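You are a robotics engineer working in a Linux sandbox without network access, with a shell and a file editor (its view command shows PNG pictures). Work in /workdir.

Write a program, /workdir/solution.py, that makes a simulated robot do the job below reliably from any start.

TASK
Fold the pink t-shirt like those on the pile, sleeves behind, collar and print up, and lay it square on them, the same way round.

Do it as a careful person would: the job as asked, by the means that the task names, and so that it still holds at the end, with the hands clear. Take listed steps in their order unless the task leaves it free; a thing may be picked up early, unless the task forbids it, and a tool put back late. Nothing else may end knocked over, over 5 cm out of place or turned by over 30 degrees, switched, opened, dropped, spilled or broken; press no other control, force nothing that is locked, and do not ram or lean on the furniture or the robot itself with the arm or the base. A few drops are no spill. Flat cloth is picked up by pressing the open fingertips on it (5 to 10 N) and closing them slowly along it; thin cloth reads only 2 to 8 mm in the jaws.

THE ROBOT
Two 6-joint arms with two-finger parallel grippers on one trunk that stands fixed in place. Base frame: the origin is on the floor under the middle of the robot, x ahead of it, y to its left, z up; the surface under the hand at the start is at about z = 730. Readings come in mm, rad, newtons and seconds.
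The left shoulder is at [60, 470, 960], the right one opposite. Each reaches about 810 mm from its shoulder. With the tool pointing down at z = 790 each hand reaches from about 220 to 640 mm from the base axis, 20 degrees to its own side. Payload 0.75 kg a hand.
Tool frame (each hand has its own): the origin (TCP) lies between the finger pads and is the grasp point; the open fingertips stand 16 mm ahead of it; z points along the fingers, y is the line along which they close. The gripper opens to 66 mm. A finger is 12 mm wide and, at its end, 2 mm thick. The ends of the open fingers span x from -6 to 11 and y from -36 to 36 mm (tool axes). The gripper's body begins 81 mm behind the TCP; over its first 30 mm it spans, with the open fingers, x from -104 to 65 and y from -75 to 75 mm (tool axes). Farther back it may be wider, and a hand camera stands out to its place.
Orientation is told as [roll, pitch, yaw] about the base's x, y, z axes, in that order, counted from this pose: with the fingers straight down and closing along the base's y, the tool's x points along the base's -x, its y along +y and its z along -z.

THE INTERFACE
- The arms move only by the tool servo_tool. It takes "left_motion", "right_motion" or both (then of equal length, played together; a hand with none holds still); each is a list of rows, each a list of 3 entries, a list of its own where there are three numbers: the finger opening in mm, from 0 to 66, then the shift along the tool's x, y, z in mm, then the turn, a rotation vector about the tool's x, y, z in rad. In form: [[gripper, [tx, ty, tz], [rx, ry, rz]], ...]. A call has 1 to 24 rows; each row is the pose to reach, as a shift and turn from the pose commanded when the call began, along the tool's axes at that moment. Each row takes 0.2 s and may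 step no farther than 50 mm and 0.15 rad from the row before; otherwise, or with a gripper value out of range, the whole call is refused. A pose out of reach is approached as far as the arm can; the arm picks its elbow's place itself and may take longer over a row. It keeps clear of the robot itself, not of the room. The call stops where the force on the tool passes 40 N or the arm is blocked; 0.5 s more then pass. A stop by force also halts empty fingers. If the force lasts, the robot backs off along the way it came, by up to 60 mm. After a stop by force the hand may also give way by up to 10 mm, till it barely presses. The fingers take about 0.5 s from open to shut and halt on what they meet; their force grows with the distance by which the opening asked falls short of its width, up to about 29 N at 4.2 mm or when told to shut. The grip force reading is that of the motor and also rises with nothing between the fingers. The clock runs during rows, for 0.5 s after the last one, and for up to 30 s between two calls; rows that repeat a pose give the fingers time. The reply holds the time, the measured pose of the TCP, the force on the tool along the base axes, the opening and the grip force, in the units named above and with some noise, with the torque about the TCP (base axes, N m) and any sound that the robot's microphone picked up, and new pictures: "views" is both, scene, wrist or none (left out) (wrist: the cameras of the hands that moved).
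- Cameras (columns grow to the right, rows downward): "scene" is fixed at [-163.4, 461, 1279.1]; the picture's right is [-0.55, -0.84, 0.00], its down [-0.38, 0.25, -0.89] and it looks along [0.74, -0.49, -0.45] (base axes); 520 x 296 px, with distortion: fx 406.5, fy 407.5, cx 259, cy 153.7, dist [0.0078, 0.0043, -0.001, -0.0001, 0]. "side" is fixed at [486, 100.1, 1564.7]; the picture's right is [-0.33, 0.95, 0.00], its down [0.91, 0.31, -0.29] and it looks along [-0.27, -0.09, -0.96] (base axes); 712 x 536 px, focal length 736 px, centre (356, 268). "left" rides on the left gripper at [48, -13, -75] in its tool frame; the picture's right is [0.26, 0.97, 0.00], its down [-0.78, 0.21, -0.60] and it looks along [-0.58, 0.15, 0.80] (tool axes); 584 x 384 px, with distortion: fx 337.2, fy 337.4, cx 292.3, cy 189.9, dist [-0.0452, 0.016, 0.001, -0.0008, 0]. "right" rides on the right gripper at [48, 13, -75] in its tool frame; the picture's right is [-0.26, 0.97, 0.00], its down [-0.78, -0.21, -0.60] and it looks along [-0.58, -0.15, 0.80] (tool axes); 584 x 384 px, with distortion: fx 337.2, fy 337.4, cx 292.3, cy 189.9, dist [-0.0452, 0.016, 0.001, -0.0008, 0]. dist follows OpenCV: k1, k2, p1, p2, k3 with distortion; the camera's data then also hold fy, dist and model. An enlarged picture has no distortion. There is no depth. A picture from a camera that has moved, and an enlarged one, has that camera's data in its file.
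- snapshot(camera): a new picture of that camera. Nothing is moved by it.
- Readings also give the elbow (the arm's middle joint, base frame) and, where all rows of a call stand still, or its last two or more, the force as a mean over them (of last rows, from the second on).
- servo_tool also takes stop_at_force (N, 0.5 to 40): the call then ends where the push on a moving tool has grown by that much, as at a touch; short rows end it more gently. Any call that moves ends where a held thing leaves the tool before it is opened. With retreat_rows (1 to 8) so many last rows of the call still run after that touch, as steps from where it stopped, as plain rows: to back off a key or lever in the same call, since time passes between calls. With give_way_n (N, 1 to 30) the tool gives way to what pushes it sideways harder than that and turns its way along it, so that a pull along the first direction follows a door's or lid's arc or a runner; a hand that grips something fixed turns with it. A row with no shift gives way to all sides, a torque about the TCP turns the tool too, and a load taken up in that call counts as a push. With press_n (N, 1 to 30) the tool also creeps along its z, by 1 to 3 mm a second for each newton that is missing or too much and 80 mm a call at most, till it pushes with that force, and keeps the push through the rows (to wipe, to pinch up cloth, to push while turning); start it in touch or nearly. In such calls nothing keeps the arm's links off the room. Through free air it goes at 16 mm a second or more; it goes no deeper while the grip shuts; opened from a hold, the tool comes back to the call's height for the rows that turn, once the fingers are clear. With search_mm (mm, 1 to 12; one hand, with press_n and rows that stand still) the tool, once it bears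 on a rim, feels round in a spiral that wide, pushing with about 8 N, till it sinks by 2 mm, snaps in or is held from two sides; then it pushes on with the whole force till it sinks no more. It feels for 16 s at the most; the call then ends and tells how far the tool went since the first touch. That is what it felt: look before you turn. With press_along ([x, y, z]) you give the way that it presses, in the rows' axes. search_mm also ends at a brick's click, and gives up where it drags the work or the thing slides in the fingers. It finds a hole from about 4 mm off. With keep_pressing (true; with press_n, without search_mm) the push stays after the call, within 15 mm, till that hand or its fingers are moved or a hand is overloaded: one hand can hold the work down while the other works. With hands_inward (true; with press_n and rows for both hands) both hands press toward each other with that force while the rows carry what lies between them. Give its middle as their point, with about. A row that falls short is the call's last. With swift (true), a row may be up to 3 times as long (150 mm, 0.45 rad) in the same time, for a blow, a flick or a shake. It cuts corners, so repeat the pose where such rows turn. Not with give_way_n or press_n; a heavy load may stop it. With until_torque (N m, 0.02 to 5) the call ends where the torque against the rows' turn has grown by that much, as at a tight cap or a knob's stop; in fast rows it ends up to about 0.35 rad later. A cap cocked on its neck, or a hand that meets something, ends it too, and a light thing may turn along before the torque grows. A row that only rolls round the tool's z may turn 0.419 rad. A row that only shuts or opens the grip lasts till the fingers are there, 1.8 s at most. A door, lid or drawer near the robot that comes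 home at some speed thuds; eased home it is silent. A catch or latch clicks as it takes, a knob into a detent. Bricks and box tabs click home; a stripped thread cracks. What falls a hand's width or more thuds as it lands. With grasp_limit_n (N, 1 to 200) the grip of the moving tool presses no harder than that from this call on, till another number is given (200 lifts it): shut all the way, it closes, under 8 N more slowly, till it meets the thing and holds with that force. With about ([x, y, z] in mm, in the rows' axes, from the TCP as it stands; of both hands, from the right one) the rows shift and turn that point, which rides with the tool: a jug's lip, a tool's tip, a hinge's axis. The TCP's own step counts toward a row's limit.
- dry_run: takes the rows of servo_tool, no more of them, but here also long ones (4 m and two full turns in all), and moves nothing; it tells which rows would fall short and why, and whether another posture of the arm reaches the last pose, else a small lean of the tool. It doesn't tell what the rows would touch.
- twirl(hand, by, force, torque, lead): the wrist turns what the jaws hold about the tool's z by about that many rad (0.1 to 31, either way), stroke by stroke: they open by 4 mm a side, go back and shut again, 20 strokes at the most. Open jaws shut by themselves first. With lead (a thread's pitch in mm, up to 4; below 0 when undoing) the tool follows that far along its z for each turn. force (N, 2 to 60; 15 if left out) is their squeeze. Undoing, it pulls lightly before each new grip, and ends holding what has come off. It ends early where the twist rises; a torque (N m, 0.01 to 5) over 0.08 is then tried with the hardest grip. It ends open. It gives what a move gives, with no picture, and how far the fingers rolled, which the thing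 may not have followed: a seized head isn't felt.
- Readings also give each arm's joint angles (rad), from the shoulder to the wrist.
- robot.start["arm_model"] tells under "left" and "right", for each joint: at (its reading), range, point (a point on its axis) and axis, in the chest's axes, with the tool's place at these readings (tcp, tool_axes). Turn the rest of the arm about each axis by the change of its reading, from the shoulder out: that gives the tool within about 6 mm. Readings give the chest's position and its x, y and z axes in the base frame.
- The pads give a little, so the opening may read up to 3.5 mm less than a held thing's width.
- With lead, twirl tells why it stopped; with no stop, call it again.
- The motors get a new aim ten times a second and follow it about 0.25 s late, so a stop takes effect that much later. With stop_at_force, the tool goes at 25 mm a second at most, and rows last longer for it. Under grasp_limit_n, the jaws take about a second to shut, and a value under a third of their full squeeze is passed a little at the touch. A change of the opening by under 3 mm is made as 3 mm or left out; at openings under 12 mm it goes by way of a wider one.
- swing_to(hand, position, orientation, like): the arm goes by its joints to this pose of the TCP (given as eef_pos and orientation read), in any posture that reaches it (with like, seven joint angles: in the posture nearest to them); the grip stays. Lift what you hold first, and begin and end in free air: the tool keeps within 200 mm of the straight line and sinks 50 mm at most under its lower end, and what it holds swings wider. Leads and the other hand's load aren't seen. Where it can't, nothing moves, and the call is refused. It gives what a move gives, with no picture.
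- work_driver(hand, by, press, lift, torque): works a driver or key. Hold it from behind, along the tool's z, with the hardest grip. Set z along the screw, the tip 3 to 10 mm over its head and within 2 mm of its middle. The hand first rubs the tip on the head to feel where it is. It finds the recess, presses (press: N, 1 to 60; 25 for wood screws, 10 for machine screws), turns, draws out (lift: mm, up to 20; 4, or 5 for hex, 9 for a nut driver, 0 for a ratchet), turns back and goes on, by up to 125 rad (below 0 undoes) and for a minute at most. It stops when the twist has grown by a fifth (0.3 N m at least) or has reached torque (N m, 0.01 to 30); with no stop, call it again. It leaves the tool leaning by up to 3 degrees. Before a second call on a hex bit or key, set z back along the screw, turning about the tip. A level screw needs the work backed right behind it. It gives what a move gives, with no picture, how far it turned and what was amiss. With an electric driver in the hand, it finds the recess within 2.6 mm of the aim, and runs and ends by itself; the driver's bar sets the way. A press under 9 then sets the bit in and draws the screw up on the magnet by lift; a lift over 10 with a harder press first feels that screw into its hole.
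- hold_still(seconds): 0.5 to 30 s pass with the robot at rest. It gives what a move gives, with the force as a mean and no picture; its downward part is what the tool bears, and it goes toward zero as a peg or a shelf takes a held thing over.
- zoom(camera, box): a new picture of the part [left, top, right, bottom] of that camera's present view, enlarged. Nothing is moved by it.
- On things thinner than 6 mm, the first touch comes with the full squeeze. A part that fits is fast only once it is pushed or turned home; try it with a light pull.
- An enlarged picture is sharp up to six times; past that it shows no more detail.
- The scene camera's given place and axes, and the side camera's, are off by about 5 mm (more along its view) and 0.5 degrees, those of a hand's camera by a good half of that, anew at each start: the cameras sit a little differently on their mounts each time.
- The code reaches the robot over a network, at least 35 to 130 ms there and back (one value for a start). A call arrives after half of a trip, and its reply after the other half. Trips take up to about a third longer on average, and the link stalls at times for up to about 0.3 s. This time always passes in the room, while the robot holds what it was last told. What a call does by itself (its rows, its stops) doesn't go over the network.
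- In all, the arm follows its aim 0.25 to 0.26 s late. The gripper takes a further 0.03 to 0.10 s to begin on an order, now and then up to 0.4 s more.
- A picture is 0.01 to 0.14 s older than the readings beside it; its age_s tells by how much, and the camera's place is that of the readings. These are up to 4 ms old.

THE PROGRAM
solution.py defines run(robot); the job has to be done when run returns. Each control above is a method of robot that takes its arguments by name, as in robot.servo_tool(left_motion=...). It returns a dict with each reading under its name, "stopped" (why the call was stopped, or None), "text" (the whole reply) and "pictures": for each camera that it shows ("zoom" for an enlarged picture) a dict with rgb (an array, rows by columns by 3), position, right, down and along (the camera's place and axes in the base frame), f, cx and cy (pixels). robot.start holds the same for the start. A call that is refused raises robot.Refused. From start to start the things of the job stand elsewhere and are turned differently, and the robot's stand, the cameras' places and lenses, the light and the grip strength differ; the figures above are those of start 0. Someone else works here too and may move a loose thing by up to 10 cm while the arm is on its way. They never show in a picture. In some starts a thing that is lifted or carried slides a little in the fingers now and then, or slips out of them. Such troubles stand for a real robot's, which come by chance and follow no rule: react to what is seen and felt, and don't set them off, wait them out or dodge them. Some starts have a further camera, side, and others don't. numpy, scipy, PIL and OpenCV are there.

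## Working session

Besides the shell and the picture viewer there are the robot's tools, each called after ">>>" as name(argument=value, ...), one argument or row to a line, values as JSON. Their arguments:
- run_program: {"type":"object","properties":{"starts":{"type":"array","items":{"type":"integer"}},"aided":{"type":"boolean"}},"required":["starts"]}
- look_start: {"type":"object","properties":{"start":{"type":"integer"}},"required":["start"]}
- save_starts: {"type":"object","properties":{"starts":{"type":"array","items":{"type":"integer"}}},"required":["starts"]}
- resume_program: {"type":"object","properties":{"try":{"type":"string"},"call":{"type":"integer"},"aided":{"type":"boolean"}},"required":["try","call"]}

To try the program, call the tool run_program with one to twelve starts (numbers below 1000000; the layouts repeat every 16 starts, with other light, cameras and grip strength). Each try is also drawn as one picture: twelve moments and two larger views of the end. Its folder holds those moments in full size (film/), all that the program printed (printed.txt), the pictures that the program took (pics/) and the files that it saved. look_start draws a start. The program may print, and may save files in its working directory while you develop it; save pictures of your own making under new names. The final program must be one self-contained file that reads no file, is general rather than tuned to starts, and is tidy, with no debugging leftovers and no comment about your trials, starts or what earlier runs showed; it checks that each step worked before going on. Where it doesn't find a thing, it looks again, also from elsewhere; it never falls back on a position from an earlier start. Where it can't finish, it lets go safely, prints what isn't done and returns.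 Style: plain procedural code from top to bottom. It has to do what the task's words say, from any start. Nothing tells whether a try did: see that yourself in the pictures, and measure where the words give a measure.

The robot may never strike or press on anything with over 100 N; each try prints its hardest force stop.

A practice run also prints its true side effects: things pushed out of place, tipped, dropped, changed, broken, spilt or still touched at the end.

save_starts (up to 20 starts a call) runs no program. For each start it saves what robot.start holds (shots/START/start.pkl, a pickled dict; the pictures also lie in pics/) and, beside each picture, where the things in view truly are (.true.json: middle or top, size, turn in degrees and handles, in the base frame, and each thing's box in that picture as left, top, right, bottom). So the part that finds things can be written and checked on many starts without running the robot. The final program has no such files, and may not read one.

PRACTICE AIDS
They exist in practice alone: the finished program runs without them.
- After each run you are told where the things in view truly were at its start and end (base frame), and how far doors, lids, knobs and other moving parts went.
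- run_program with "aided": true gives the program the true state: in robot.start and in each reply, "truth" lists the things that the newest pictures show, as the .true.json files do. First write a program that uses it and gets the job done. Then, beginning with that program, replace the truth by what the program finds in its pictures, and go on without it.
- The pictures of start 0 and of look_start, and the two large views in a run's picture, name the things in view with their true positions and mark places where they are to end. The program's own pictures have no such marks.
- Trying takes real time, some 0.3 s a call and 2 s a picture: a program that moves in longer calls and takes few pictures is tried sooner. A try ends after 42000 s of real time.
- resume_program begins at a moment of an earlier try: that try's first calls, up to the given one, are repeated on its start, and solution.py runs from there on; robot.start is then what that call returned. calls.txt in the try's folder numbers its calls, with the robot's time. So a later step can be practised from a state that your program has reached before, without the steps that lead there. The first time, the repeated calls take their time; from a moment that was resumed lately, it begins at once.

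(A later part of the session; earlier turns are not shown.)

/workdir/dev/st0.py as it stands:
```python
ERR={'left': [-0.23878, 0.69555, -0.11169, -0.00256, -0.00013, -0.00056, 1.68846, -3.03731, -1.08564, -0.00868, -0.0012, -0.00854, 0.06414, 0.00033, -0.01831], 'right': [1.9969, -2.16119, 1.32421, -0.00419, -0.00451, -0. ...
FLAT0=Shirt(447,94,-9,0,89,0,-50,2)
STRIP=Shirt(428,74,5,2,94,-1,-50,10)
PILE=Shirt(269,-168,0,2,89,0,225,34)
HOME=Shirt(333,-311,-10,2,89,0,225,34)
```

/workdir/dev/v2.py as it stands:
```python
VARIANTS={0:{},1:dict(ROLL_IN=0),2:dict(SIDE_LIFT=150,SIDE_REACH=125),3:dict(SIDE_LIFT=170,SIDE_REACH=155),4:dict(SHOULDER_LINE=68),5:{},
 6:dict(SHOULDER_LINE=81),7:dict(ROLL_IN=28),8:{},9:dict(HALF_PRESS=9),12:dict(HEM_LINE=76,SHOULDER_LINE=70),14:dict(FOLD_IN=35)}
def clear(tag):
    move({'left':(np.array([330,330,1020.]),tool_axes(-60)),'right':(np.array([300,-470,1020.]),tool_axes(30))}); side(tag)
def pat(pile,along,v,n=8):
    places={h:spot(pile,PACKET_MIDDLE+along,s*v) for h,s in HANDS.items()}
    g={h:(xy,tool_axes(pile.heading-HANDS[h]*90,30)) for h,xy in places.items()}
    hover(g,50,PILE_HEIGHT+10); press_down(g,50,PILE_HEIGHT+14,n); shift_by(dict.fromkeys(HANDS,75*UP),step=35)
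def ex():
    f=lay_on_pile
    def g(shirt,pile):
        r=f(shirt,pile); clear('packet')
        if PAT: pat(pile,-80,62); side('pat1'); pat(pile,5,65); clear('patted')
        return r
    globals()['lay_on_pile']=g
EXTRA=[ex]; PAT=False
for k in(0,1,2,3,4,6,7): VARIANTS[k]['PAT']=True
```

```bash
cd /workdir/dev; wc -l core.py tail.py v2.py x1.py st0.py; cat core.py
```

```text
  791 core.py
   65 tail.py
   17 v2.py
   16 x1.py
    6 st0.py
  895 total
"""Fold the pink t-shirt like those on the pile and lay it square on them.

The shirt is turned across the table, both sides are folded under, and the
strip is lifted by its middle and laid on the pile, the hem half underneath.
That takes both hands, so the pile is drawn within their reach and then put back.

Lengths are in mm and headings in degrees. A place on a shirt is (u, v): u runs
from the hem to the collar and v to the left of the middle line.
"""
from collections import namedtuple
from types import SimpleNamespace

import cv2
import numpy as np
from scipy import ndimage, optimize
from scipy.spatial.transform import Rotation

HANDS = {"left": 1, "right": -1}
UP = np.array([0.0, 0.0, 1.0])
DOWNWARD = np.diag([-1.0, 1.0, -1.0])
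TABLE = 730.0
PILE_HEIGHT = 42.0
OPEN = 66.0

# Corners of the gripper, from the fingertips in tool axes.
GRIPPER = np.array([(x, y, z) for x in (-28, 28) for y in (-75, 75) for z in (-97, -130)]
                   + [(x, y, z) for x, z in ((66, -92), (-104, -97), (-104, -135)) for y in (-22, 22)]
                   + [(x, y, -55) for x in (-18, 22) for y in (-35, 35)], float)
LEANS = np.radians([(x, y, 0) for x in range(-70, 71, 5) for y in range(-70, 71, 5)])

# Likely errors of a camera (place, turn) and of its arm (place, joint angles).
CAMERA_ERRORS = np.r_[[3.0] * 3, [0.006] * 3]
ARM_ERRORS = np.r_[[5.0] * 3, np.radians([1, 1, 1, 3, 2.5, 3])]

# Left half of the shirt's outline, and the middle and radius of its print.
OUTLINE = np.array([(0, -50), (0, 166.5), (262, 167), (249, 204), (340, 258), (347, 252), (380, 200),
                    (409, 141), (438, 68), (449, 55), (437, 28), (434, 0), (434, -50)], np.float32)
OUTLINE_DISTANCE = np.array([[-cv2.pointPolygonTest(np.vstack([OUTLINE[1:-1], OUTLINE[-2:0:-1] * np.float32([1, -1])]), (u, v), True)
                              for v in range(0, 400, 2)] for u in range(-150, 600, 2)])
PRINT_U, PRINT_RADIUS = 290, 54
MIDDLE = 225
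PACKET_MIDDLE = 337

CELL = 5
GRID = np.stack(np.meshgrid(np.arange(0, 850, CELL), np.arange(-850, 650, CELL), indexing="ij"), -1)

HEM_LINE, SHOULDER_LINE = 81, 74
SIDE_LIFT, SIDE_REACH = 158, 145
FOLD_U, FOLD_IN = 200, 27
ROLL_IN = 15
HALF_PRESS = 7
STRIP_PLACE = np.array([420.0, 80.0])
PILE_PLACE = np.array([378.0, -160.0])

# A shirt lies with (MIDDLE, 0) at (x, y) and shows from u = start on. Of its sides, none, the left
# or both are folded, at v = width there and at v = width + taper at the collar.
Shirt = namedtuple("Shirt", "x y heading folds width taper start height")
FLAT = Shirt(450, 0, 0, 0, 89, 0, -50, 2)
FOLDED = Shirt(330, -400, 0, 2, 89, 0, MIDDLE, PILE_HEIGHT - 8)

state = SimpleNamespace()


class Trouble(Exception):
    """A step didn't work."""


# ---------------------------------------------------------------- geometry

def direction(heading):
    angle = np.radians(heading)
    return np.stack([np.cos(angle), np.sin(angle)], -1)


def heading_of(vector):
    return np.degrees(np.arctan2(vector[1], vector[0]))


def wrapped(degrees):
    return (degrees + 180) % 360 - 180


def above(xy, height):
    xy = np.asarray(xy, float)
    return np.concatenate([xy, np.full(xy.shape[:-1] + (1,), TABLE + height)], -1)


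def turned(vector):
    return Rotation.from_rotvec(vector).as_matrix()


def turn_between(a, b):
    return Rotation.from_matrix(a.T @ b).as_rotvec()


def tool_axes(yaw, tilt=0):
    """Fingers closing across yaw, their tips level and tilted toward it."""
    angles = np.stack(np.broadcast_arrays(yaw, -np.asarray(tilt)), -1)
    return Rotation.from_euler("ZY", angles, degrees=True).as_matrix() @ DOWNWARD


def lean_and_yaw(hand, tool):
    """A tool's lean from upright, and its yaw counted from the middle of the wrist's range."""
    axis = np.cross(-UP, tool[:, 2])
    lean = axis * np.arccos(np.clip(-tool[2, 2], -1, 1)) / (np.linalg.norm(axis) + 1e-9)
    middle = -30 * HANDS[hand]
    return np.r_[lean, np.radians(middle + wrapped(heading_of(-turned(-lean) @ tool[:, 0]) - middle))]


def leaned(tool, heading, degrees):
    return turned(np.r_[direction(heading - 90), 0] * np.radians(degrees)) @ tool


def spot(shirt, u, v=0):
    u, v = np.asarray(u, float)[..., None], np.asarray(v, float)[..., None]
    return (shirt.x, shirt.y) + (u - MIDDLE) * direction(shirt.heading) + v * direction(shirt.heading + 90)


def on_shirt(shirt, points):
    offset = points - np.array([shirt.x, shirt.y])
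    return offset @ direction(shirt.heading) + MIDDLE, offset @ direction(shirt.heading + 90)


def middle_of(shirt):
    return spot(shirt, PACKET_MIDDLE if shirt.start > 0 else MIDDLE)


def placed(shirt, place, heading):
    """The same shirt with its middle at this place."""
    x, y = place - middle_of(shirt._replace(x=0, y=0, heading=heading))
    return shirt._replace(x=x, y=y, heading=heading)


def lies_at(shirt, place, heading, distance, turn):
    return np.linalg.norm(place - middle_of(shirt)) < distance and abs(wrapped(heading - shirt.heading)) < turn


def outside(shirt, points):
    """How far the points lie outside the shirt's outline; negative within it."""
    u, v = on_shirt(shirt, points)
    whole = ndimage.map_coordinates(OUTLINE_DISTANCE, [(u + 150) / 2, abs(v) / 2], order=1, mode="nearest")
    edge = shirt.width + shirt.taper * (u / MIDDLE - 1)
    return np.max([whole, shirt.start - u, v - edge, -v - edge][:2 + shirt.folds], 0)


def curve(corners, step):
    """Evenly spaced points along a line with rounded corners, eased at its ends."""
    points = np.array(corners, float)
    for _ in range(2):
        cuts = np.stack([0.75 * points[:-1] + 0.25 * points[1:], 0.25 * points[:-1] + 0.75 * points[1:]], 1)
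        points = np.vstack([points[0], *cuts, points[-1]])
    length = np.r_[0, np.cumsum(np.linalg.norm(np.diff(points, axis=0), axis=1))]
    stops = eased(length[-1] / step) * length[-1]
    return np.stack([np.interp(stops, length, column) for column in points.T], 1)


def eased(steps):
    sizes = np.r_[0.5, np.ones(max(int(np.ceil(steps)) - 1, 0)), 0.5]
    return np.cumsum(sizes) / sizes.sum()


# ---------------------------------------------------------------- the arms

def arm(hand, tip, tool):
    """Joint axes, points on them and joint angles for fingertip poses."""
    shoulder = np.array([60, 470 * HANDS[hand], 960.0])
    wrist = tip - 216 * tool[..., 2] - shoulder
    radius, span = np.hypot(wrist[..., 0], wrist[..., 1]), np.linalg.norm(wrist, axis=-1)
    bent = np.minimum(span, 604)
    slope = np.arctan2(radius, wrist[..., 2])
    upper = slope - np.arccos(np.clip((306 ** 2 + bent ** 2 - 300 ** 2) / (612 * bent), -1, 1))
    lower = slope + np.arccos(np.clip((300 ** 2 + bent ** 2 - 306 ** 2) / (600 * bent), -1, 1))
    outward = wrist * [1, 1, 0] / radius[..., None]
    elbow = 306 * (outward * np.sin(upper)[..., None] + UP * np.cos(upper)[..., None])
    forearm = outward * np.sin(lower)[..., None] + UP * np.cos(lower)[..., None]
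    across = np.cross(UP, outward)
    hinge = np.cross(forearm, tool[..., 2])
    sine = np.linalg.norm(hinge, axis=-1)
    axes = (UP, across, across, forearm, hinge / (sine[..., None] + 1e-9), tool[..., 2])
    points = (0 * wrist, 0 * wrist, elbow, wrist, wrist, wrist)
    return SimpleNamespace(
        axes=np.stack(np.broadcast_arrays(*axes), -2), points=np.stack(points, -2) + shoulder, span=span, upper=upper,
        twist=np.arctan2((np.cross(across, hinge) * forearm).sum(-1), (across * hinge).sum(-1)),
        bend=np.arctan2(sine, (forearm * tool[..., 2]).sum(-1)),
        roll=np.arctan2((hinge * tool[..., 0]).sum(-1), (hinge * tool[..., 1]).sum(-1)))


def strain(hand, tip, tool):
    """By about how many mm poses pass the arm's limits or near the trunk, wall or table."""
    joints = arm(hand, tip, tool)
    body = np.asarray(tip)[..., None, :] + np.einsum("...ij,kj->...ki", tool, GRIPPER)
    excess = np.broadcast_arrays(
        joints.span - 585, (joints.upper - 1.38) * 400, (0.3 - joints.bend) * 200, (joints.bend - 2.05) * 200,
        (abs(joints.twist) - 1.9) * 100, (abs(joints.roll) - 2.85) * 200,
        np.minimum(195 - body[..., 0], 850 - body[..., 2]).max(-1),
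        body[..., 0].max(-1) - state.wall, TABLE + 15 - body[..., 2].min(-1), 0)
    return np.max(excess, 0)


def reading(hand):
    """The fingertips' place and the tool's axes as the motors tell them."""
    tool = Rotation.from_euler("xyz", state.reply[hand + "_orientation"]).as_matrix() @ DOWNWARD
    return np.array(state.reply[hand + "_eef_pos"]) + 16 * tool[:, 2], tool


def misreading(joints, tip, errors):
    """The shift and turn from a pose as read to the true one."""
    shift = errors[6:9] + errors[9:] @ np.cross(joints.axes, tip - joints.points)
    return shift, turned(errors[9:] @ joints.axes)


def pose(hand):
    tip, tool = reading(hand)
    shift, turn = misreading(arm(hand, tip, tool), tip, state.errors[hand])
    return tip + shift, turn @ tool


def as_read(hand, tip, tool):
    read_tip, read_tool = tip, tool
    for _ in range(2):
        shift, turn = misreading(arm(hand, read_tip, read_tool), read_tip, state.errors[hand])
        read_tip, read_tool = tip - shift, turn.T @ tool
    return read_tip, read_tool


def play(paths, **options):
    """Take the hands along their lists of (fingertip place, tool axes, opening)."""
    ahead = [{hand: (*as_read(hand, tip, tool), gap) for hand, (tip, tool, gap) in zip(paths, stop)}
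             for stop in zip(*paths.values())]
    hitches = 0
    while ahead:
        begin = last = {hand: reading(hand) for hand in paths}
        rows, passed = [], []
        for index, stop in enumerate(ahead):
            moves = {hand: (stop[hand][0] - last[hand][0], turn_between(last[hand][1], stop[hand][1])) for hand in paths}
            parts = 1 + int(max(max(np.linalg.norm(shift) / 47, np.linalg.norm(turn) / 0.148) for shift, turn in moves.values()))
            for share in np.arange(1, parts + 1) / parts:
                rows.append({hand: (last[hand][0] + shift * share, last[hand][1] @ turned(turn * share), stop[hand][2])
                             for hand, (shift, turn) in moves.items()})
                passed.append(index + (share == 1))
            last = stop
        rows = rows[:int(np.ceil(len(rows) / np.ceil(len(rows) / 24)))]
        motions = {}
        for hand, (tip0, tool0) in begin.items():
            motions[hand + "_motion"] = [
                [float(gap), (tool0.T @ (tip - tip0 - 16 * (tool - tool0)[:, 2])).tolist(), turn_between(tool0, tool).tolist()]
                for tip, tool, gap in (row[hand] for row in rows)]
            state.gap[hand] = rows[-1][hand][2]
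        state.reply = state.robot.servo_tool(views="none", **motions, **options)
        reached = passed[len(rows) - 1]
        stopped = state.reply["stopped"]
        if stopped or "out of reach" in state.reply["text"]:
            hitches += 1
            if hitches > 4 or (stopped and "left the tool" not in state.reply["text"]):
                raise Trouble("an arm was stopped on its way")
            misses = [sum(np.linalg.norm(row[hand][0] - reading(hand)[0]) + abs(row[hand][2] - state.reply[hand + "_grip_width"])
                          + 100 * np.linalg.norm(turn_between(row[hand][1], reading(hand)[1])) for hand in paths) for row in rows]
            reached = max(passed[int(np.argmin(misses))], 1)
        ahead = ahead[reached:]


def within_reach(hand, tips, tools):
    """The tools along a path, leaned smoothly and no more than reach and room demand."""
    size = (LEANS ** 2).sum(1)
    change = 12 * ((LEANS[:, None] - LEANS) ** 2).sum(-1)
    cost, came_from, leans = np.where(size == 0, 0, 1e9), [], turned(LEANS)
    for tip, tool in zip(tips, tools):
        total = cost + change
        came_from.append(total.argmin(1))
        cost = total.min(1) + size + strain(hand, tip, leans @ tool) ** 2 / 4
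    chosen = [cost.argmin()]
    for earlier in came_from[:0:-1]:
        chosen.append(earlier[chosen[-1]])
    lean = LEANS[chosen[::-1]]
    lean[1:-1] = (lean[:-2] + 2 * lean[1:-1] + lean[2:]) / 4
    return turned(lean) @ np.array(tools)


def follow(tips, tools=None, gap=None):
    """Take the fingertips along these points while the tools turn to the given axes."""
    paths = {}
    for hand, points in tips.items():
        now = pose(hand)[1]
        turns = np.linspace(lean_and_yaw(hand, now), lean_and_yaw(hand, tools[hand] if tools else now), len(points) + 1)[1:]
        wanted = turned(turns[:, :3]) @ tool_axes(np.degrees(turns[:, 3]))
        paths[hand] = [(tip, tool, state.gap[hand] if gap is None else gap)
                       for tip, tool in zip(points, within_reach(hand, points, wanted))]
    play(paths)


def move(goals, gap=None, step=42):
    """Take each hand straight to its (fingertip place, tool axes)."""
    now = {hand: pose(hand) for hand in goals}
    shares = eased(max(max(np.linalg.norm(tip - now[hand][0]) / step,
                           np.linalg.norm(lean_and_yaw(hand, tool) - lean_and_yaw(hand, now[hand][1])) / 0.135)
                       for hand, (tip, tool) in goals.items()))
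    follow({hand: now[hand][0] + np.outer(shares, tip - now[hand][0]) for hand, (tip, _) in goals.items()},
           {hand: tool for hand, (_, tool) in goals.items()}, gap)


def shift_by(shifts, gap=None, step=25):
    move({hand: (pose(hand)[0] + shift, pose(hand)[1]) for hand, shift in shifts.items()}, gap, step)


def set_fingers(hands, gaps, **options):
    play({hand: [(*pose(hand), gap) for gap in gaps] for hand in hands}, **options)


def level_tool(hand, xy, yaw, tilt=0):
    """Axes near these with which both fingertips can press on the table at xy."""
    turns, tilts = (grid.ravel() for grid in np.meshgrid(np.arange(-30, 31, 3), np.arange(-45, 46, 3)))
    tools = tool_axes(yaw + turns, tilts)
    return tools[np.argmin(strain(hand, above(xy, -15), tools) ** 2 + (turns / 15) ** 2 + ((tilts - tilt) / 30) ** 2)]


def hover(grips, gap, height=0):
    move({hand: (above(xy, height + 70), tool) for hand, (xy, tool) in grips.items()}, gap)


def descend(grips, gap, height):
    for clearance in (16, 0):
        play({hand: [(above(xy, height + clearance), tool, gap)] * 2 for hand, (xy, tool) in grips.items()})


def let_go(hands, gap=24):
    set_fingers(hands, [gap] * 2)
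    shift_by({hand: 30 * UP - 40 * pose(hand)[1][:, 2] for hand in hands})


# ---------------------------------------------------------------- seeing

def describe(camera, picture):
    """Sort a picture's pixels into pink, green and those that the robot hides."""
    lens = np.array([[picture["f"], 0, picture["cx"]], [0, picture.get("fy", picture["f"]), picture["cy"]], [0, 0, 1]])
    rgb = cv2.undistort(np.array(picture["rgb"], np.uint8), lens, np.array(picture.get("dist", [0] * 5), float))
    rgb = cv2.GaussianBlur(rgb.astype(np.float32), (0, 0), 0.8) + 4
    red, yellow, light = np.log(rgb[..., 0] / rgb[..., 1]), np.log(rgb[..., 1] / rgb[..., 2]), rgb.max(2)
< truncated lines 345-510 >
..., side * shift), 0) for hand, side in HANDS.items()}, height, turn, tilt)
        views += take_views(["scene"])
        shirt = calibrate(views, search(views, "pink", shirt, 12))
        shares = [agreement([view], "pink", shirt, 8) for view in views if view.camera in HANDS]
        if agreement(views, "pink", shirt)[0] > 0.7 and max(wrong for _, wrong in shares) < 0.06:
            return shirt
        state.errors = {camera: 0 * errors for camera, errors in state.errors.items()}
    raise Trouble("the pink t-shirt wasn't found lying flat")


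def find(colour, expected, hands=tuple(HANDS), spread=30, tolerance=0.1, turn=0):
    """Look for a shirt of one of the expected shapes, from elsewhere too if need be."""
    shirt = expected[0]
    for swing, height, widening in ((0, 330, 1), (40, 380, 2), (-20, 380, 2)):
        centre, apart = np.clip(middle_of(shirt), (300, -640), (560, 250)), 55 * (len(hands) - 1)
        views = look_at({hand: above(centre + (0, HANDS[hand] * apart), shirt.height) for hand in hands}, height, turn + swing)
        views += take_views(["scene"] if len(hands) == 2 else [])
        fits = [refine(views, colour, search(views, colour, shape, spread * widening)) for shape in expected]
        shirt = min(fits, key=lambda fit: agreement(views, colour, fit)[1])
        in_view, wrong = agreement(views, colour, shirt)
        if in_view > 0.65 and wrong < tolerance:
            return shirt
        if in_view < 0.15:
            shirt = expected[0]
    raise Trouble("the %s doesn't lie as expected" % ("pink t-shirt" if colour == "pink" else "pile"))


def still_there(colour, shirt, hands):
    """Whether the shirt lies where it did, as seen from close by or else by a look from above."""
    if agreement(take_views([*hands, "scene"]), colour, shirt, 15)[1] < 0.12:
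        return True
    poses, gap = {hand: pose(hand) for hand in hands}, max(state.gap[hand] for hand in hands)
    if not lies_at(find(colour, [shirt], hands), middle_of(shirt), shirt.heading, 12, 4):
        return False
    move(poses, gap)
    return True


def find_pile():
    views = take_views(["right", "scene"])
    guess = search(views, "green", FOLDED, 45)
    in_view, wrong = agreement(views, "green", guess, 25)
    return find("green", [guess if in_view > 0.1 and wrong < 0.3 else FOLDED], ["right"], spread=90)


# ---------------------------------------------------------------- handling

def sliding_grips(shirt, goal):
    """Two places to press on, and tool axes, that stay within reach while the shirt slides to goal."""
    width = (shirt.width if shirt.folds else 165) - 28
    u, v, yaw, tilt = (grid.ravel() for grid in np.meshgrid(
        np.linspace(50, 380, 12), np.linspace(-width, width, 8), (-30, 0, 30), (-20, 0, 12, 24), indexing="ij"))
    costs, tools = {}, {}
    turn = goal.heading - shirt.heading
    for hand, side in HANDS.items():
        begin = yaw - side * 70 - turn / 2
        cost = (tilt / 24) ** 2 + (yaw / 60) ** 2
        for share in np.linspace(0, 1, 5):
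            between = Shirt(*(a + (b - a) * share for a, b in zip(shirt, goal)))
            cost += strain(hand, above(spot(between, u, v), -15), tool_axes(begin + turn * share, tilt)) ** 2 / 10
        best = cost.reshape(-1, 12).argmin(1) + np.arange(0, len(u), 12)
        costs[hand], tools[hand] = cost[best], tool_axes(begin[best], tilt[best])
    u, v = u[::12], v[::12]
    total = costs["left"][:, None] + costs["right"]
    total += (np.hypot(u[:, None] + u - 2 * MIDDLE, v[:, None] + v) / 60) ** 2
    total += (np.maximum(260 - np.hypot(u[:, None] - u, v[:, None] - v), 0) / 30) ** 2
    total += 10 * ((abs(v[:, None]) < 25) | (abs(v) < 25) | (v[:, None] * v > 0))
    for lying in (shirt, goal):
        places = spot(lying, u, v)
        total += (np.maximum(60 - (places[:, None, 1] - places[:, 1]), 0) / 10) ** 2
    chosen = np.unravel_index(total.argmin(), total.shape)
    return {hand: (spot(shirt, u[k], v[k]), tools[hand][k]) for hand, k in zip(HANDS, chosen)}


def carry_along(hands, begin, shifts, turns, **options):
    """Move the hands as one body: they turn about the point begin while it shifts."""
    centre, spins = np.r_[begin, 0], turned(np.outer(np.radians(turns), UP))
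    play({hand: [(centre + np.r_[shift, 0] + spin @ (pose(hand)[0] - centre), spin @ pose(hand)[1], state.gap[hand])
                 for shift, spin in zip(shifts, spins)] for hand in hands}, **options)


def press(hands, newtons):
    """Options for a move in which these hands keep pressing straight down."""
    down = np.mean([-UP @ pose(hand)[1] for hand in hands], 0)
    return {"press_n": newtons, "press_along": (down / np.linalg.norm(down)).tolist()}


def press_down(grips, gap, height, newtons):
    """Set the fingertips on the cloth, till they sink no farther."""
    descend(grips, gap, height + 8)
    for _ in range(3):
        before = {hand: pose(hand)[0][2] for hand in grips}
        set_fingers(grips, [gap] * 3, **press(grips, newtons))
        if all(before[hand] - pose(hand)[0][2] < 7 for hand in grips):
            return


def slide_shirt(shirt, place, heading):
    """Slide and turn the shirt on the table under both hands' fingertips."""
    for _ in range(4):
        if lies_at(shirt, place, heading, 30, 8):
            return shirt
        goal = placed(shirt, place, heading)
        grips = sliding_grips(shirt, goal)
        hover(grips, 24)
        if still_there("pink", shirt, HANDS):
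            press_down(grips, 24, shirt.height, 5)
            way, turn = place - middle_of(shirt), heading - shirt.heading
            shares = eased(max(abs(turn) / 7, np.linalg.norm(way) / 15))
            carry_along(HANDS, middle_of(shirt), np.outer(1 - (1 - shares) ** 2, way), shares * turn, **press(HANDS, 5))
            shift_by(dict.fromkeys(HANDS, 70 * UP), step=35)
            shirt = goal
        shirt = find("pink", [shirt])
    raise Trouble("the pink t-shirt couldn't be turned")


def thickness(hand):
    """What the fingers hold, as a firm grip would read it."""
    return state.reply[hand + "_grip_width"] - 0.05 * max(25 - state.reply[hand + "_gripper_force"], 0)


def work_fingers(hands, gaps, drift, newtons):
    """Open or close the pressing fingers; the hands shift by drift for each mm that the fingers close."""
    play({hand: [(pose(hand)[0] + np.r_[drift, 0] * (state.gap[hand] - gap) + pose(hand)[1][:, 0] * 0.1 * row, pose(hand)[1], gap)
                 for row, gap in enumerate(gaps)] for hand in hands}, grasp_limit_n=25, **press(hands, newtons))


def pinch(grips, gap, least, height, drift=np.zeros(2), newtons=6):
    """Press the open fingertips on the cloth and close them, again where too few layers were caught."""
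    hands = list(grips)
    press_down(grips, gap, height, newtons)
    for attempt in range(4):
        work_fingers(hands, [*range(gap - 5, 7, -5), 5, 0, 0], drift, min(newtons + 2 * attempt, 10))
        hands = [hand for hand in hands if thickness(hand) < (least if attempt < 2 else 1.5)]
        if not hands:
            play({hand: [(pose(hand)[0] + UP * rise, pose(hand)[1], 0) for rise in (10, 22, 34)] for hand in grips})
            return
        work_fingers(hands, np.linspace(0, gap, 5)[1:], drift, 3)
        set_fingers(hands, [gap] * 3, **press(hands, min(newtons + 2 * attempt + 2, 10)))
    raise Trouble("the cloth couldn't be pinched up")


def fold_side(shirt):
    """Lift the next side along its fold line, let the flap hang, and lay the shirt back on top of it."""
    folds, gap = shirt.folds + 1, 44
    side = 1 if folds == 1 else -1
    ends = {"left": (398, SHOULDER_LINE), "right": (20, HEM_LINE)}
    for _ in range(4):
        inward = -side * direction(shirt.heading + 90)
        places = {hand: spot(shirt, u, side * (v + gap / 2)) for hand, (u, v) in ends.items()}
        grips = {hand: (xy, level_tool(hand, xy, shirt.heading - 90 - 90 * HANDS[hand])) for hand, xy in places.items()}
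        hover(grips, gap)
        if still_there("pink", shirt, HANDS):
            pinch(grips, gap, 2.5, shirt.height, inward / 2)
            line = {hand: spot(shirt, u + 3 * HANDS[hand], side * v) for hand, (u, v) in ends.items()}
            reach, lift = SIDE_REACH, SIDE_LIFT
            for corners in ([(0, 15), (8, 40), (0.35 * reach, 0.72 * lift), (0.8 * reach, lift), (reach, lift)],
                            [(reach, lift), (reach - 22, lift - 42), (0.42 * reach, 46), (12, 17), (-6, 12)]):
                follow({hand: np.array([above(line[hand] + inward * d, z) for d, z in curve(corners, 28)]) for hand in HANDS},
                       {hand: tool for hand, (_, tool) in grips.items()})
            let_go(HANDS)
        shirt = find("pink", [shirt._replace(folds=folds, height=10), shirt])
        if shirt.folds == folds and shirt.width < 115:
            return shirt
        shirt = shirt._replace(folds=folds - 1)
    raise Trouble("a side of the pink t-shirt didn't fold under")


def draw_pile(pile):
    """Slide the pile under the right hand's fingertips to where both hands reach over it."""
    for _ in range(4):
        if lies_at(pile, PILE_PLACE, 0, 25, 14):
            return pile
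        centre = middle_of(pile)
        grips = {"right": (centre, level_tool("right", centre, pile.heading + 60))}
        hover(grips, OPEN, PILE_HEIGHT)
        if still_there("green", pile, list(grips)):
            press_down(grips, OPEN, PILE_HEIGHT, 9)
            way = (PILE_PLACE - centre) * 1.03
            shares = eased(np.linalg.norm(way) / 18)
            carry_along(grips, centre, np.outer(shares, way), -shares * pile.heading, **press(grips, 9))
            shift_by({"right": 70 * UP}, step=35)
            pile = placed(pile, PILE_PLACE, 0)
        pile = find("green", [pile], ["right"], spread=40)
    if not lies_at(pile, PILE_PLACE, 0, 45, 25):
        raise Trouble("the pile couldn't be drawn within reach")
    return pile


def lay_on_pile(shirt, pile):
    """Lift the strip by its middle and lay it on the pile, from the collar end to the fold."""
    gap = 50
    for _ in range(3):
        apart = max(shirt.width - FOLD_IN, 56)
        places = {hand: spot(shirt, FOLD_U, side * apart) for hand, side in HANDS.items()}
        grips = {hand: (xy, level_tool(hand, xy, shirt.heading - HANDS[hand] * 90, 30)) for hand, xy in places.items()}
        hover(grips, gap)
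        if still_there("pink", shirt, HANDS):
            break
        shirt = find("pink", [shirt])
    else:
        raise Trouble("the pink t-shirt doesn't stay in its place")
    pinch(grips, gap, 4.4, 10, newtons=HALF_PRESS)

    def carry(corners, step, lean):
        points = curve([(*xy, z, heading) for xy, z, heading in corners], step)
        heading = points[-1, 3]
        follow({hand: np.array([above(p[:2] + side * (apart + 2) * direction(p[3] + 90), p[2]) for p in points])
                for hand, side in HANDS.items()},
               {hand: leaned(tool_axes(heading - side * 90, 30 + ROLL_IN), heading, lean) for hand, side in HANDS.items()})

    def over_pile(along, height):
        return spot(pile, PACKET_MIDDLE + along), PILE_HEIGHT + height, pile.heading

    begin = spot(shirt, FOLD_U)
    carry([(begin, 20, shirt.heading), (begin, PILE_HEIGHT + 260, shirt.heading), (begin, PILE_HEIGHT + 285, shirt.heading), over_pile(135, 285)], 30, 15)
    carry([over_pile(135, 285), over_pile(-75, 50), over_pile(-100, 18)], 24, 30)
    let_go(HANDS)
    return find("pink", [pile._replace(height=PILE_HEIGHT + 22)], tolerance=0.25)


def push_pile(pile, place, heading):
    """One push with the right hand's two fingertips on a side of the pile, toward this place and heading."""
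    centre = middle_of(pile)
    way, turn = place - centre, wrapped(heading - pile.heading)
    normals = pile.heading + np.array([-90, 0, 90])
    normal = normals[np.argmax(direction(normals) @ way * [1.5, 1, 1.5])]
    depth, breadth = (114, 89) if normal == pile.heading else (92, 112)
    wanted = wrapped(heading_of(way) - normal)
    turn = np.clip(np.clip(turn, 2 * wanted - 40, 2 * wanted + 40), turn - 12, turn + 12)
    slant = np.clip(wanted - turn / 2, -24, 24)
    travel = direction(normal + turn / 2 + slant)
    length = max(way @ travel, 2 * abs(turn), 10)
    aside = np.clip(depth * np.tan(np.radians(slant)) + 80 * turn / length, 45 - breadth, breadth - 45)
    contact = centre - depth * direction(normal) - aside * direction(normal + 90)
    begin = contact - 28 * direction(normal)
    tools = tool_axes(normal, np.arange(28, 9, -3))
    spin = turned(UP * np.radians(turn))
    strains = np.maximum(strain("right", above(begin, 8), tools), strain("right", above(contact + length * travel, 8), spin @ tools))
    grips = {"right": (begin, tools[np.argmin(np.maximum(strains, 8))])}
    hover(grips, OPEN, 30)
    descend(grips, OPEN, 11)
    if pose("right")[0][2] > TABLE + 25:
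        shift_by({"right": 90 * UP})
        return pile
    play({"right": [(above(begin + (contact - begin) * share, 11), grips["right"][1], OPEN) for share in (0.5, 1)]})
    shares = eased(length / 18)
    carry_along(grips, centre, np.outer(shares, length * travel), shares * turn)
    back = np.r_[direction(normal + turn) * -30, 0]
    follow({"right": pose("right")[0] + np.array([back / 2, back, back + 45 * UP, back + 90 * UP])})
    return placed(pile, centre + length * travel, pile.heading + turn)


def put_pile_back(pile, colour, home):
    for _ in range(4):
        if lies_at(pile, middle_of(home), home.heading, 25, 18):
            return
        pile = find(colour, [push_pile(pile, middle_of(home), home.heading)], ["right"], spread=20, tolerance=0.25, turn=140)
    if not lies_at(pile, middle_of(home), home.heading, 40, 25):
        raise Trouble("the pile isn't back in its place")


def work_place(shirt, pile):
    """Where the flat shirt can turn clear of the wall and the pile."""
    corners = spot(pile, np.linspace(MIDDLE, 449, 9), 105)
    room = np.sqrt(np.maximum(295 ** 2 - (corners[:, 0] - 400) ** 2, 0))
    return np.array([400, np.clip(max((corners[:, 1] + room).max(), min(shirt.y + 90, 40)), -40, 140)])


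def park(hand):
    move({hand: (np.array([330, 400 * HANDS[hand], 1020.0]), tool_axes(-HANDS[hand] * 60))})


def run(robot):
    state.robot, state.reply, state.wall = robot, robot.start, 680
    state.gap = dict.fromkeys(HANDS, OPEN)
    state.errors = {"left": np.zeros(15), "right": np.zeros(15), "scene": np.zeros(6)}
    shirt = survey()
    state.wall = spot(shirt, 449)[0] + 35
    home = find_pile()
    if shirt.y < -45:
        shirt = slide_shirt(shirt, np.array([min(shirt.x, 440), 20]), shirt.heading)
    shirt = slide_shirt(shirt, work_place(shirt, home), 90)
    shirt = fold_side(fold_side(shirt))
    shirt = slide_shirt(shirt, STRIP_PLACE, 0)
    pile = draw_pile(home)
    packet = lay_on_pile(shirt, pile)
    park("left")
    put_pile_back(packet, "pink", home)
```

```bash
cd /workdir/dev; cat tail.py; cat v2.py; cat x1.py; cat rs.py; ls /workdir/runs | tail -30
```

```text
# ================= DEV =================
import traceback, time
LAY=[(451,90),(463,142),(446,-35),(424,12),(428,103),(497,-88),(465,115),(463,129),(417,-122),(440,121),(424,167),(464,-64),(481,138),(499,-105),(449,-34),(453,50)]
_log=open('log.txt','w')
def LOG(*a): print('%5.1f'%state.reply['time_s'],*a,file=_log,flush=True)
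def fmt(x):
    if isinstance(x,Shirt): return 'S(%s)'%','.join('%.0f'%v for v in x)
    if isinstance(x,np.ndarray) and x.size<16: return str(np.round(x).astype(int).tolist()).replace(' ','')
    if isinstance(x,(float,np.floating)): return '%.2f'%x
    if isinstance(x,(tuple,list)): return '('+','.join(fmt(v) for v in x[:6] if not isinstance(v,SimpleNamespace))+')'
    if isinstance(x,dict): return '{'+','.join(k[0]+fmt(v[0] if isinstance(v,tuple) else v) for k,v in x.items())+'}'
    return str(x)[:20]
def hands_txt(): return ' '.join(f"{h[0]}{fmt(pose(h)[0])}w{state.reply[h+'_grip_width']}/{state.reply[h+'_gripper_force']:.0f}F{fmt(np.array(state.reply[h+'_ft_force']))}" for h in HANDS)
def side(tag):
    try: r=state.robot.snapshot(camera='side')
    except Exception: r=state.robot.snapshot(camera='scene')
    for t in r.get('truth') or []:
        if 'pink' in t['name']: LOG('  TRUE',tag,fmt(np.array(t['own_corners']+[t['neck']])),fmt(np.array(t['centre'])),int(t['top_z']))
        elif 'folded' in t['name'] and 'green' in t['name']: LOG('  TRUE green',fmt(np.array(t['centre'])),t.get('turn',t.get('yaw')))
def wrap(name,before=None,after=None,args=True):
    f=globals()[name]
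    def g(*a,**k):
        if before: before(*a,**k)
        r=f(*a,**k)
        LOG(name,fmt(a) if args else '','->',fmt(r))
        if after: after(*a,**k)
        return r
    globals()[name]=g
class Spy:
    def __init__(s,r): s.r=r; s.start=r.start; s.Refused=r.Refused
    def __getattr__(s,n): return getattr(s.r,n)
    def servo_tool(s,**k):
        r=s.r.servo_tool(**k); state.reply=r
        ex=[l for l in r['text'].split('\n') if not l.startswith(('time_s','left_','right_','chest','left joints','right joints'))]
        LOG('    .',max(len(k.get(h+'_motion') or []) for h in HANDS),'P' if 'press_n' in k else '',hands_txt(),*([r['stopped'],ex] if ex or r['stopped'] else []))
        return r
def layout(robot):
    for t in robot.start.get('truth') or []:
        if 'pink' in t['name']: return int(np.argmin(np.linalg.norm(np.array(LAY)-t['centre'][:2],axis=1)))
    return -1
_run=run
def run(robot):
    L=layout(robot); state.reply=robot.start
    V=VARIANTS.get(L,{}); globals().update(V); print('L',L,V)
    for n in('agreement','search','refine','calibrate'): wrap(n)
    for n in('survey','find_pile','slide_shirt','fold_side','draw_pile','lay_on_pile','push_pile','put_pile_back'): wrap(n,after=lambda *a,n=n,**k:side(n))
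    wrap('pinch'); wrap('let_go',before=lambda *a,**k:FILM and state.reply['left_eef_pos'][2]>765 and [side('held'),state.robot.snapshot(camera='scene')])
    for f in EXTRA: f()
    try: (resumed if 'resumed' in globals() else _run)(Spy(robot))
    except Exception as e: traceback.print_exc(file=_log); print('ERR',repr(e))
    LOG('ERRORS',{k:np.round(v,5).tolist() for k,v in state.errors.items()}); LOG('errors',*[fmt(np.r_[e[:3],np.degrees(e[3:6]),e[6:9],np.degrees(e[9:])]) for e in state.errors.values()])
    print('t',state.reply['time_s'])
FILM=True; EXTRA=[]; VARIANTS={}
def restore(robot):
    state.robot,state.reply=robot,robot.start; state.errors={k:np.array(v) for k,v in ERR.items()}; state.wall=spot(FLAT0,449)[0]+35
    state.gap={h:(robot.start[h+'_grip_width'] if robot.start[h+'_grip_width']>12 else 0) for h in HANDS}
def clear(tag):
    move({'left':(np.array([330,330,1020.]),tool_axes(-60)),'right':(np.array([300,-470,1020.]),tool_axes(30))}); side(tag)
def zoom_at(p,r=190,cam='scene'):
    q=state.robot.start0[cam] if hasattr(state.robot,'start0') else state.robot.snapshot(camera=cam)['pictures'][cam]
    d=np.array(p)-q['position']; z=d@q['along']; u,v=q['f']*(d@q['right'])/z+q['cx'],q['f']*(d@q['down'])/z+q['cy']; k=r*q['f']/z; H,W=np.shape(q['rgb'])[:2]
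    try: state.robot.zoom(camera=cam,box=[int(max(u-k,0)),int(max(v-k,0)),int(min(u+k,W-1)),int(min(v+k,H-1))])
    except Exception as e: LOG('zoom',e)
VARIANTS={0:{},1:dict(ROLL_IN=0),2:dict(SIDE_LIFT=150,SIDE_REACH=125),3:dict(SIDE_LIFT=170,SIDE_REACH=155),4:dict(SHOULDER_LINE=68),5:{},
 6:dict(SHOULDER_LINE=81),7:dict(ROLL_IN=28),8:{},9:dict(HALF_PRESS=9),12:dict(HEM_LINE=76,SHOULDER_LINE=70),14:dict(FOLD_IN=35)}
def clear(tag):
    move({'left':(np.array([330,330,1020.]),tool_axes(-60)),'right':(np.array([300,-470,1020.]),tool_axes(30))}); side(tag)
def pat(pile,along,v,n=8):
    places={h:spot(pile,PACKET_MIDDLE+along,s*v) for h,s in HANDS.items()}
    g={h:(xy,tool_axes(pile.heading-HANDS[h]*90,30)) for h,xy in places.items()}
    hover(g,50,PILE_HEIGHT+10); press_down(g,50,PILE_HEIGHT+14,n); shift_by(dict.fromkeys(HANDS,75*UP),step=35)
def ex():
    f=lay_on_pile
    def g(shirt,pile):
        r=f(shirt,pile); clear('packet')
        if PAT: pat(pile,-80,62); side('pat1'); pat(pile,5,65); clear('patted')
        return r
    globals()['lay_on_pile']=g
EXTRA=[ex]; PAT=False
for k in(0,1,2,3,4,6,7): VARIANTS[k]['PAT']=True
def peek():
    c=(pose('left')[0]+pose('right')[0])/2; zoom_at(c-[0,0,min(120,c[2]-790)]); take_views(HANDS); side('peek')
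    LOG('lean',[fmt(np.degrees(lean_and_yaw(h,pose(h)[1]))) for h in HANDS])
def resumed(robot):
    restore(robot); shirt,pile=STRIP,PILE; gap=50; apart=shirt.width-FOLD_IN
    places={hand: spot(shirt, FOLD_U, s * apart) for hand, s in HANDS.items()}
    grips={hand: (xy, level_tool(hand, xy, shirt.heading - HANDS[hand] * 90, 30)) for hand, xy in places.items()}
    hover(grips,gap); pinch(grips,gap,4.4,10,newtons=HALF_PRESS)
    def carry(corners, step, lean):
        points = curve([(*xy, z, heading) for xy, z, heading in corners], step); heading = points[-1, 3]
        follow({hand: np.array([above(p[:2] + s * (apart + 2) * direction(p[3] + 90), p[2]) for p in points]) for hand, s in HANDS.items()},
               {hand: leaned(tool_axes(heading - s * 90, 30 + ROLL_IN), heading, lean) for hand, s in HANDS.items()}); peek()
    op=lambda a,h:(spot(pile, PACKET_MIDDLE + a), PILE_HEIGHT + h, pile.heading)
    b=spot(shirt,FOLD_U); h=shirt.heading
    carry([(b,20,h),(b,160,h)],30,5); carry([(b,160,h),(b,320,h)],30,10); carry([(b,320,h),op(135,285)],30,15)
    carry([op(135,285),op(50,190)],24,20); carry([op(50,190),op(-75,50),op(-100,18)],24,30); let_go(HANDS); clear('packet')
# rs.py RUN_start -> python literals of the calibration and last estimates, for resumed experiments
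import sys,glob,re,json,numpy as np,core
from core import *
from util import loadpic,shot
def literals(run):
    d='/workdir/runs/'+run; L=open(d+'/log.txt').read().split('\n')
    e=[l for l in L if 'ERRORS ' in l]
    if e: errors=e[0].split('ERRORS ')[1]
    else:
        s0=shot(int(run.split('start')[1])); state.errors={"left": np.zeros(15), "right": np.zeros(15), "scene": np.zeros(6)}; V=[]
        for f in [f for f in sorted(glob.glob(d+'/pics/*.png')) if '/000_' not in f][3:10]:
            c=f[:-4].split('_')[-1]; p=loadpic(f)
            if c in HANDS:
                ax=lambda p:np.array([p['right'],p['down'],p['along']]).T; q=s0['pictures'][c]; state.reply=s0; t0,R0=reading(c)
                R=Rotation.from_matrix(ax(p)@ax(q).T@R0).as_matrix(); t=np.array(p['position'])-R@R0.T@(np.array(q['position'])-t0)
                state.reply={c+'_eef_pos':t-16*R[:,2],c+'_orientation':Rotation.from_matrix(R@DOWNWARD).as_euler('xyz')}
            V.append(describe(c,p))
        S=Shirt(*map(int,re.search(r'survey \(\) -> S\(([^)]*)',' '.join(L))[1].split(','))); print('#',calibrate(V,S)[:3],S[:3],file=sys.stderr)
        errors=str({k:np.round(v,5).tolist() for k,v in state.errors.items()})
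    g=lambda n,k=-1:'Shirt(%s)'%re.findall(r'\d '+n+r' \([^\n]*-> S\(([^)]*)\)','\n'.join(L))[k]
    return f"ERR={errors}\nFLAT0={g('survey')}\nSTRIP={g('slide_shirt')}\nPILE={g('draw_pile')}\nHOME={g('find_pile')}\n"
if __name__=='__main__': print(literals(sys.argv[1]))
011_start7
011_start9
012_start0
012_start2
012_start3
012_start9
013_start0
013_start1
013_start12
013_start14
013_start2
013_start3
013_start4
013_start5
013_start6
013_start7
013_start8
013_start9
014_start0
014_start1
014_start12
014_start14
014_start2
014_start3
014_start4
014_start5
014_start6
014_start7
014_start8
014_start9
```

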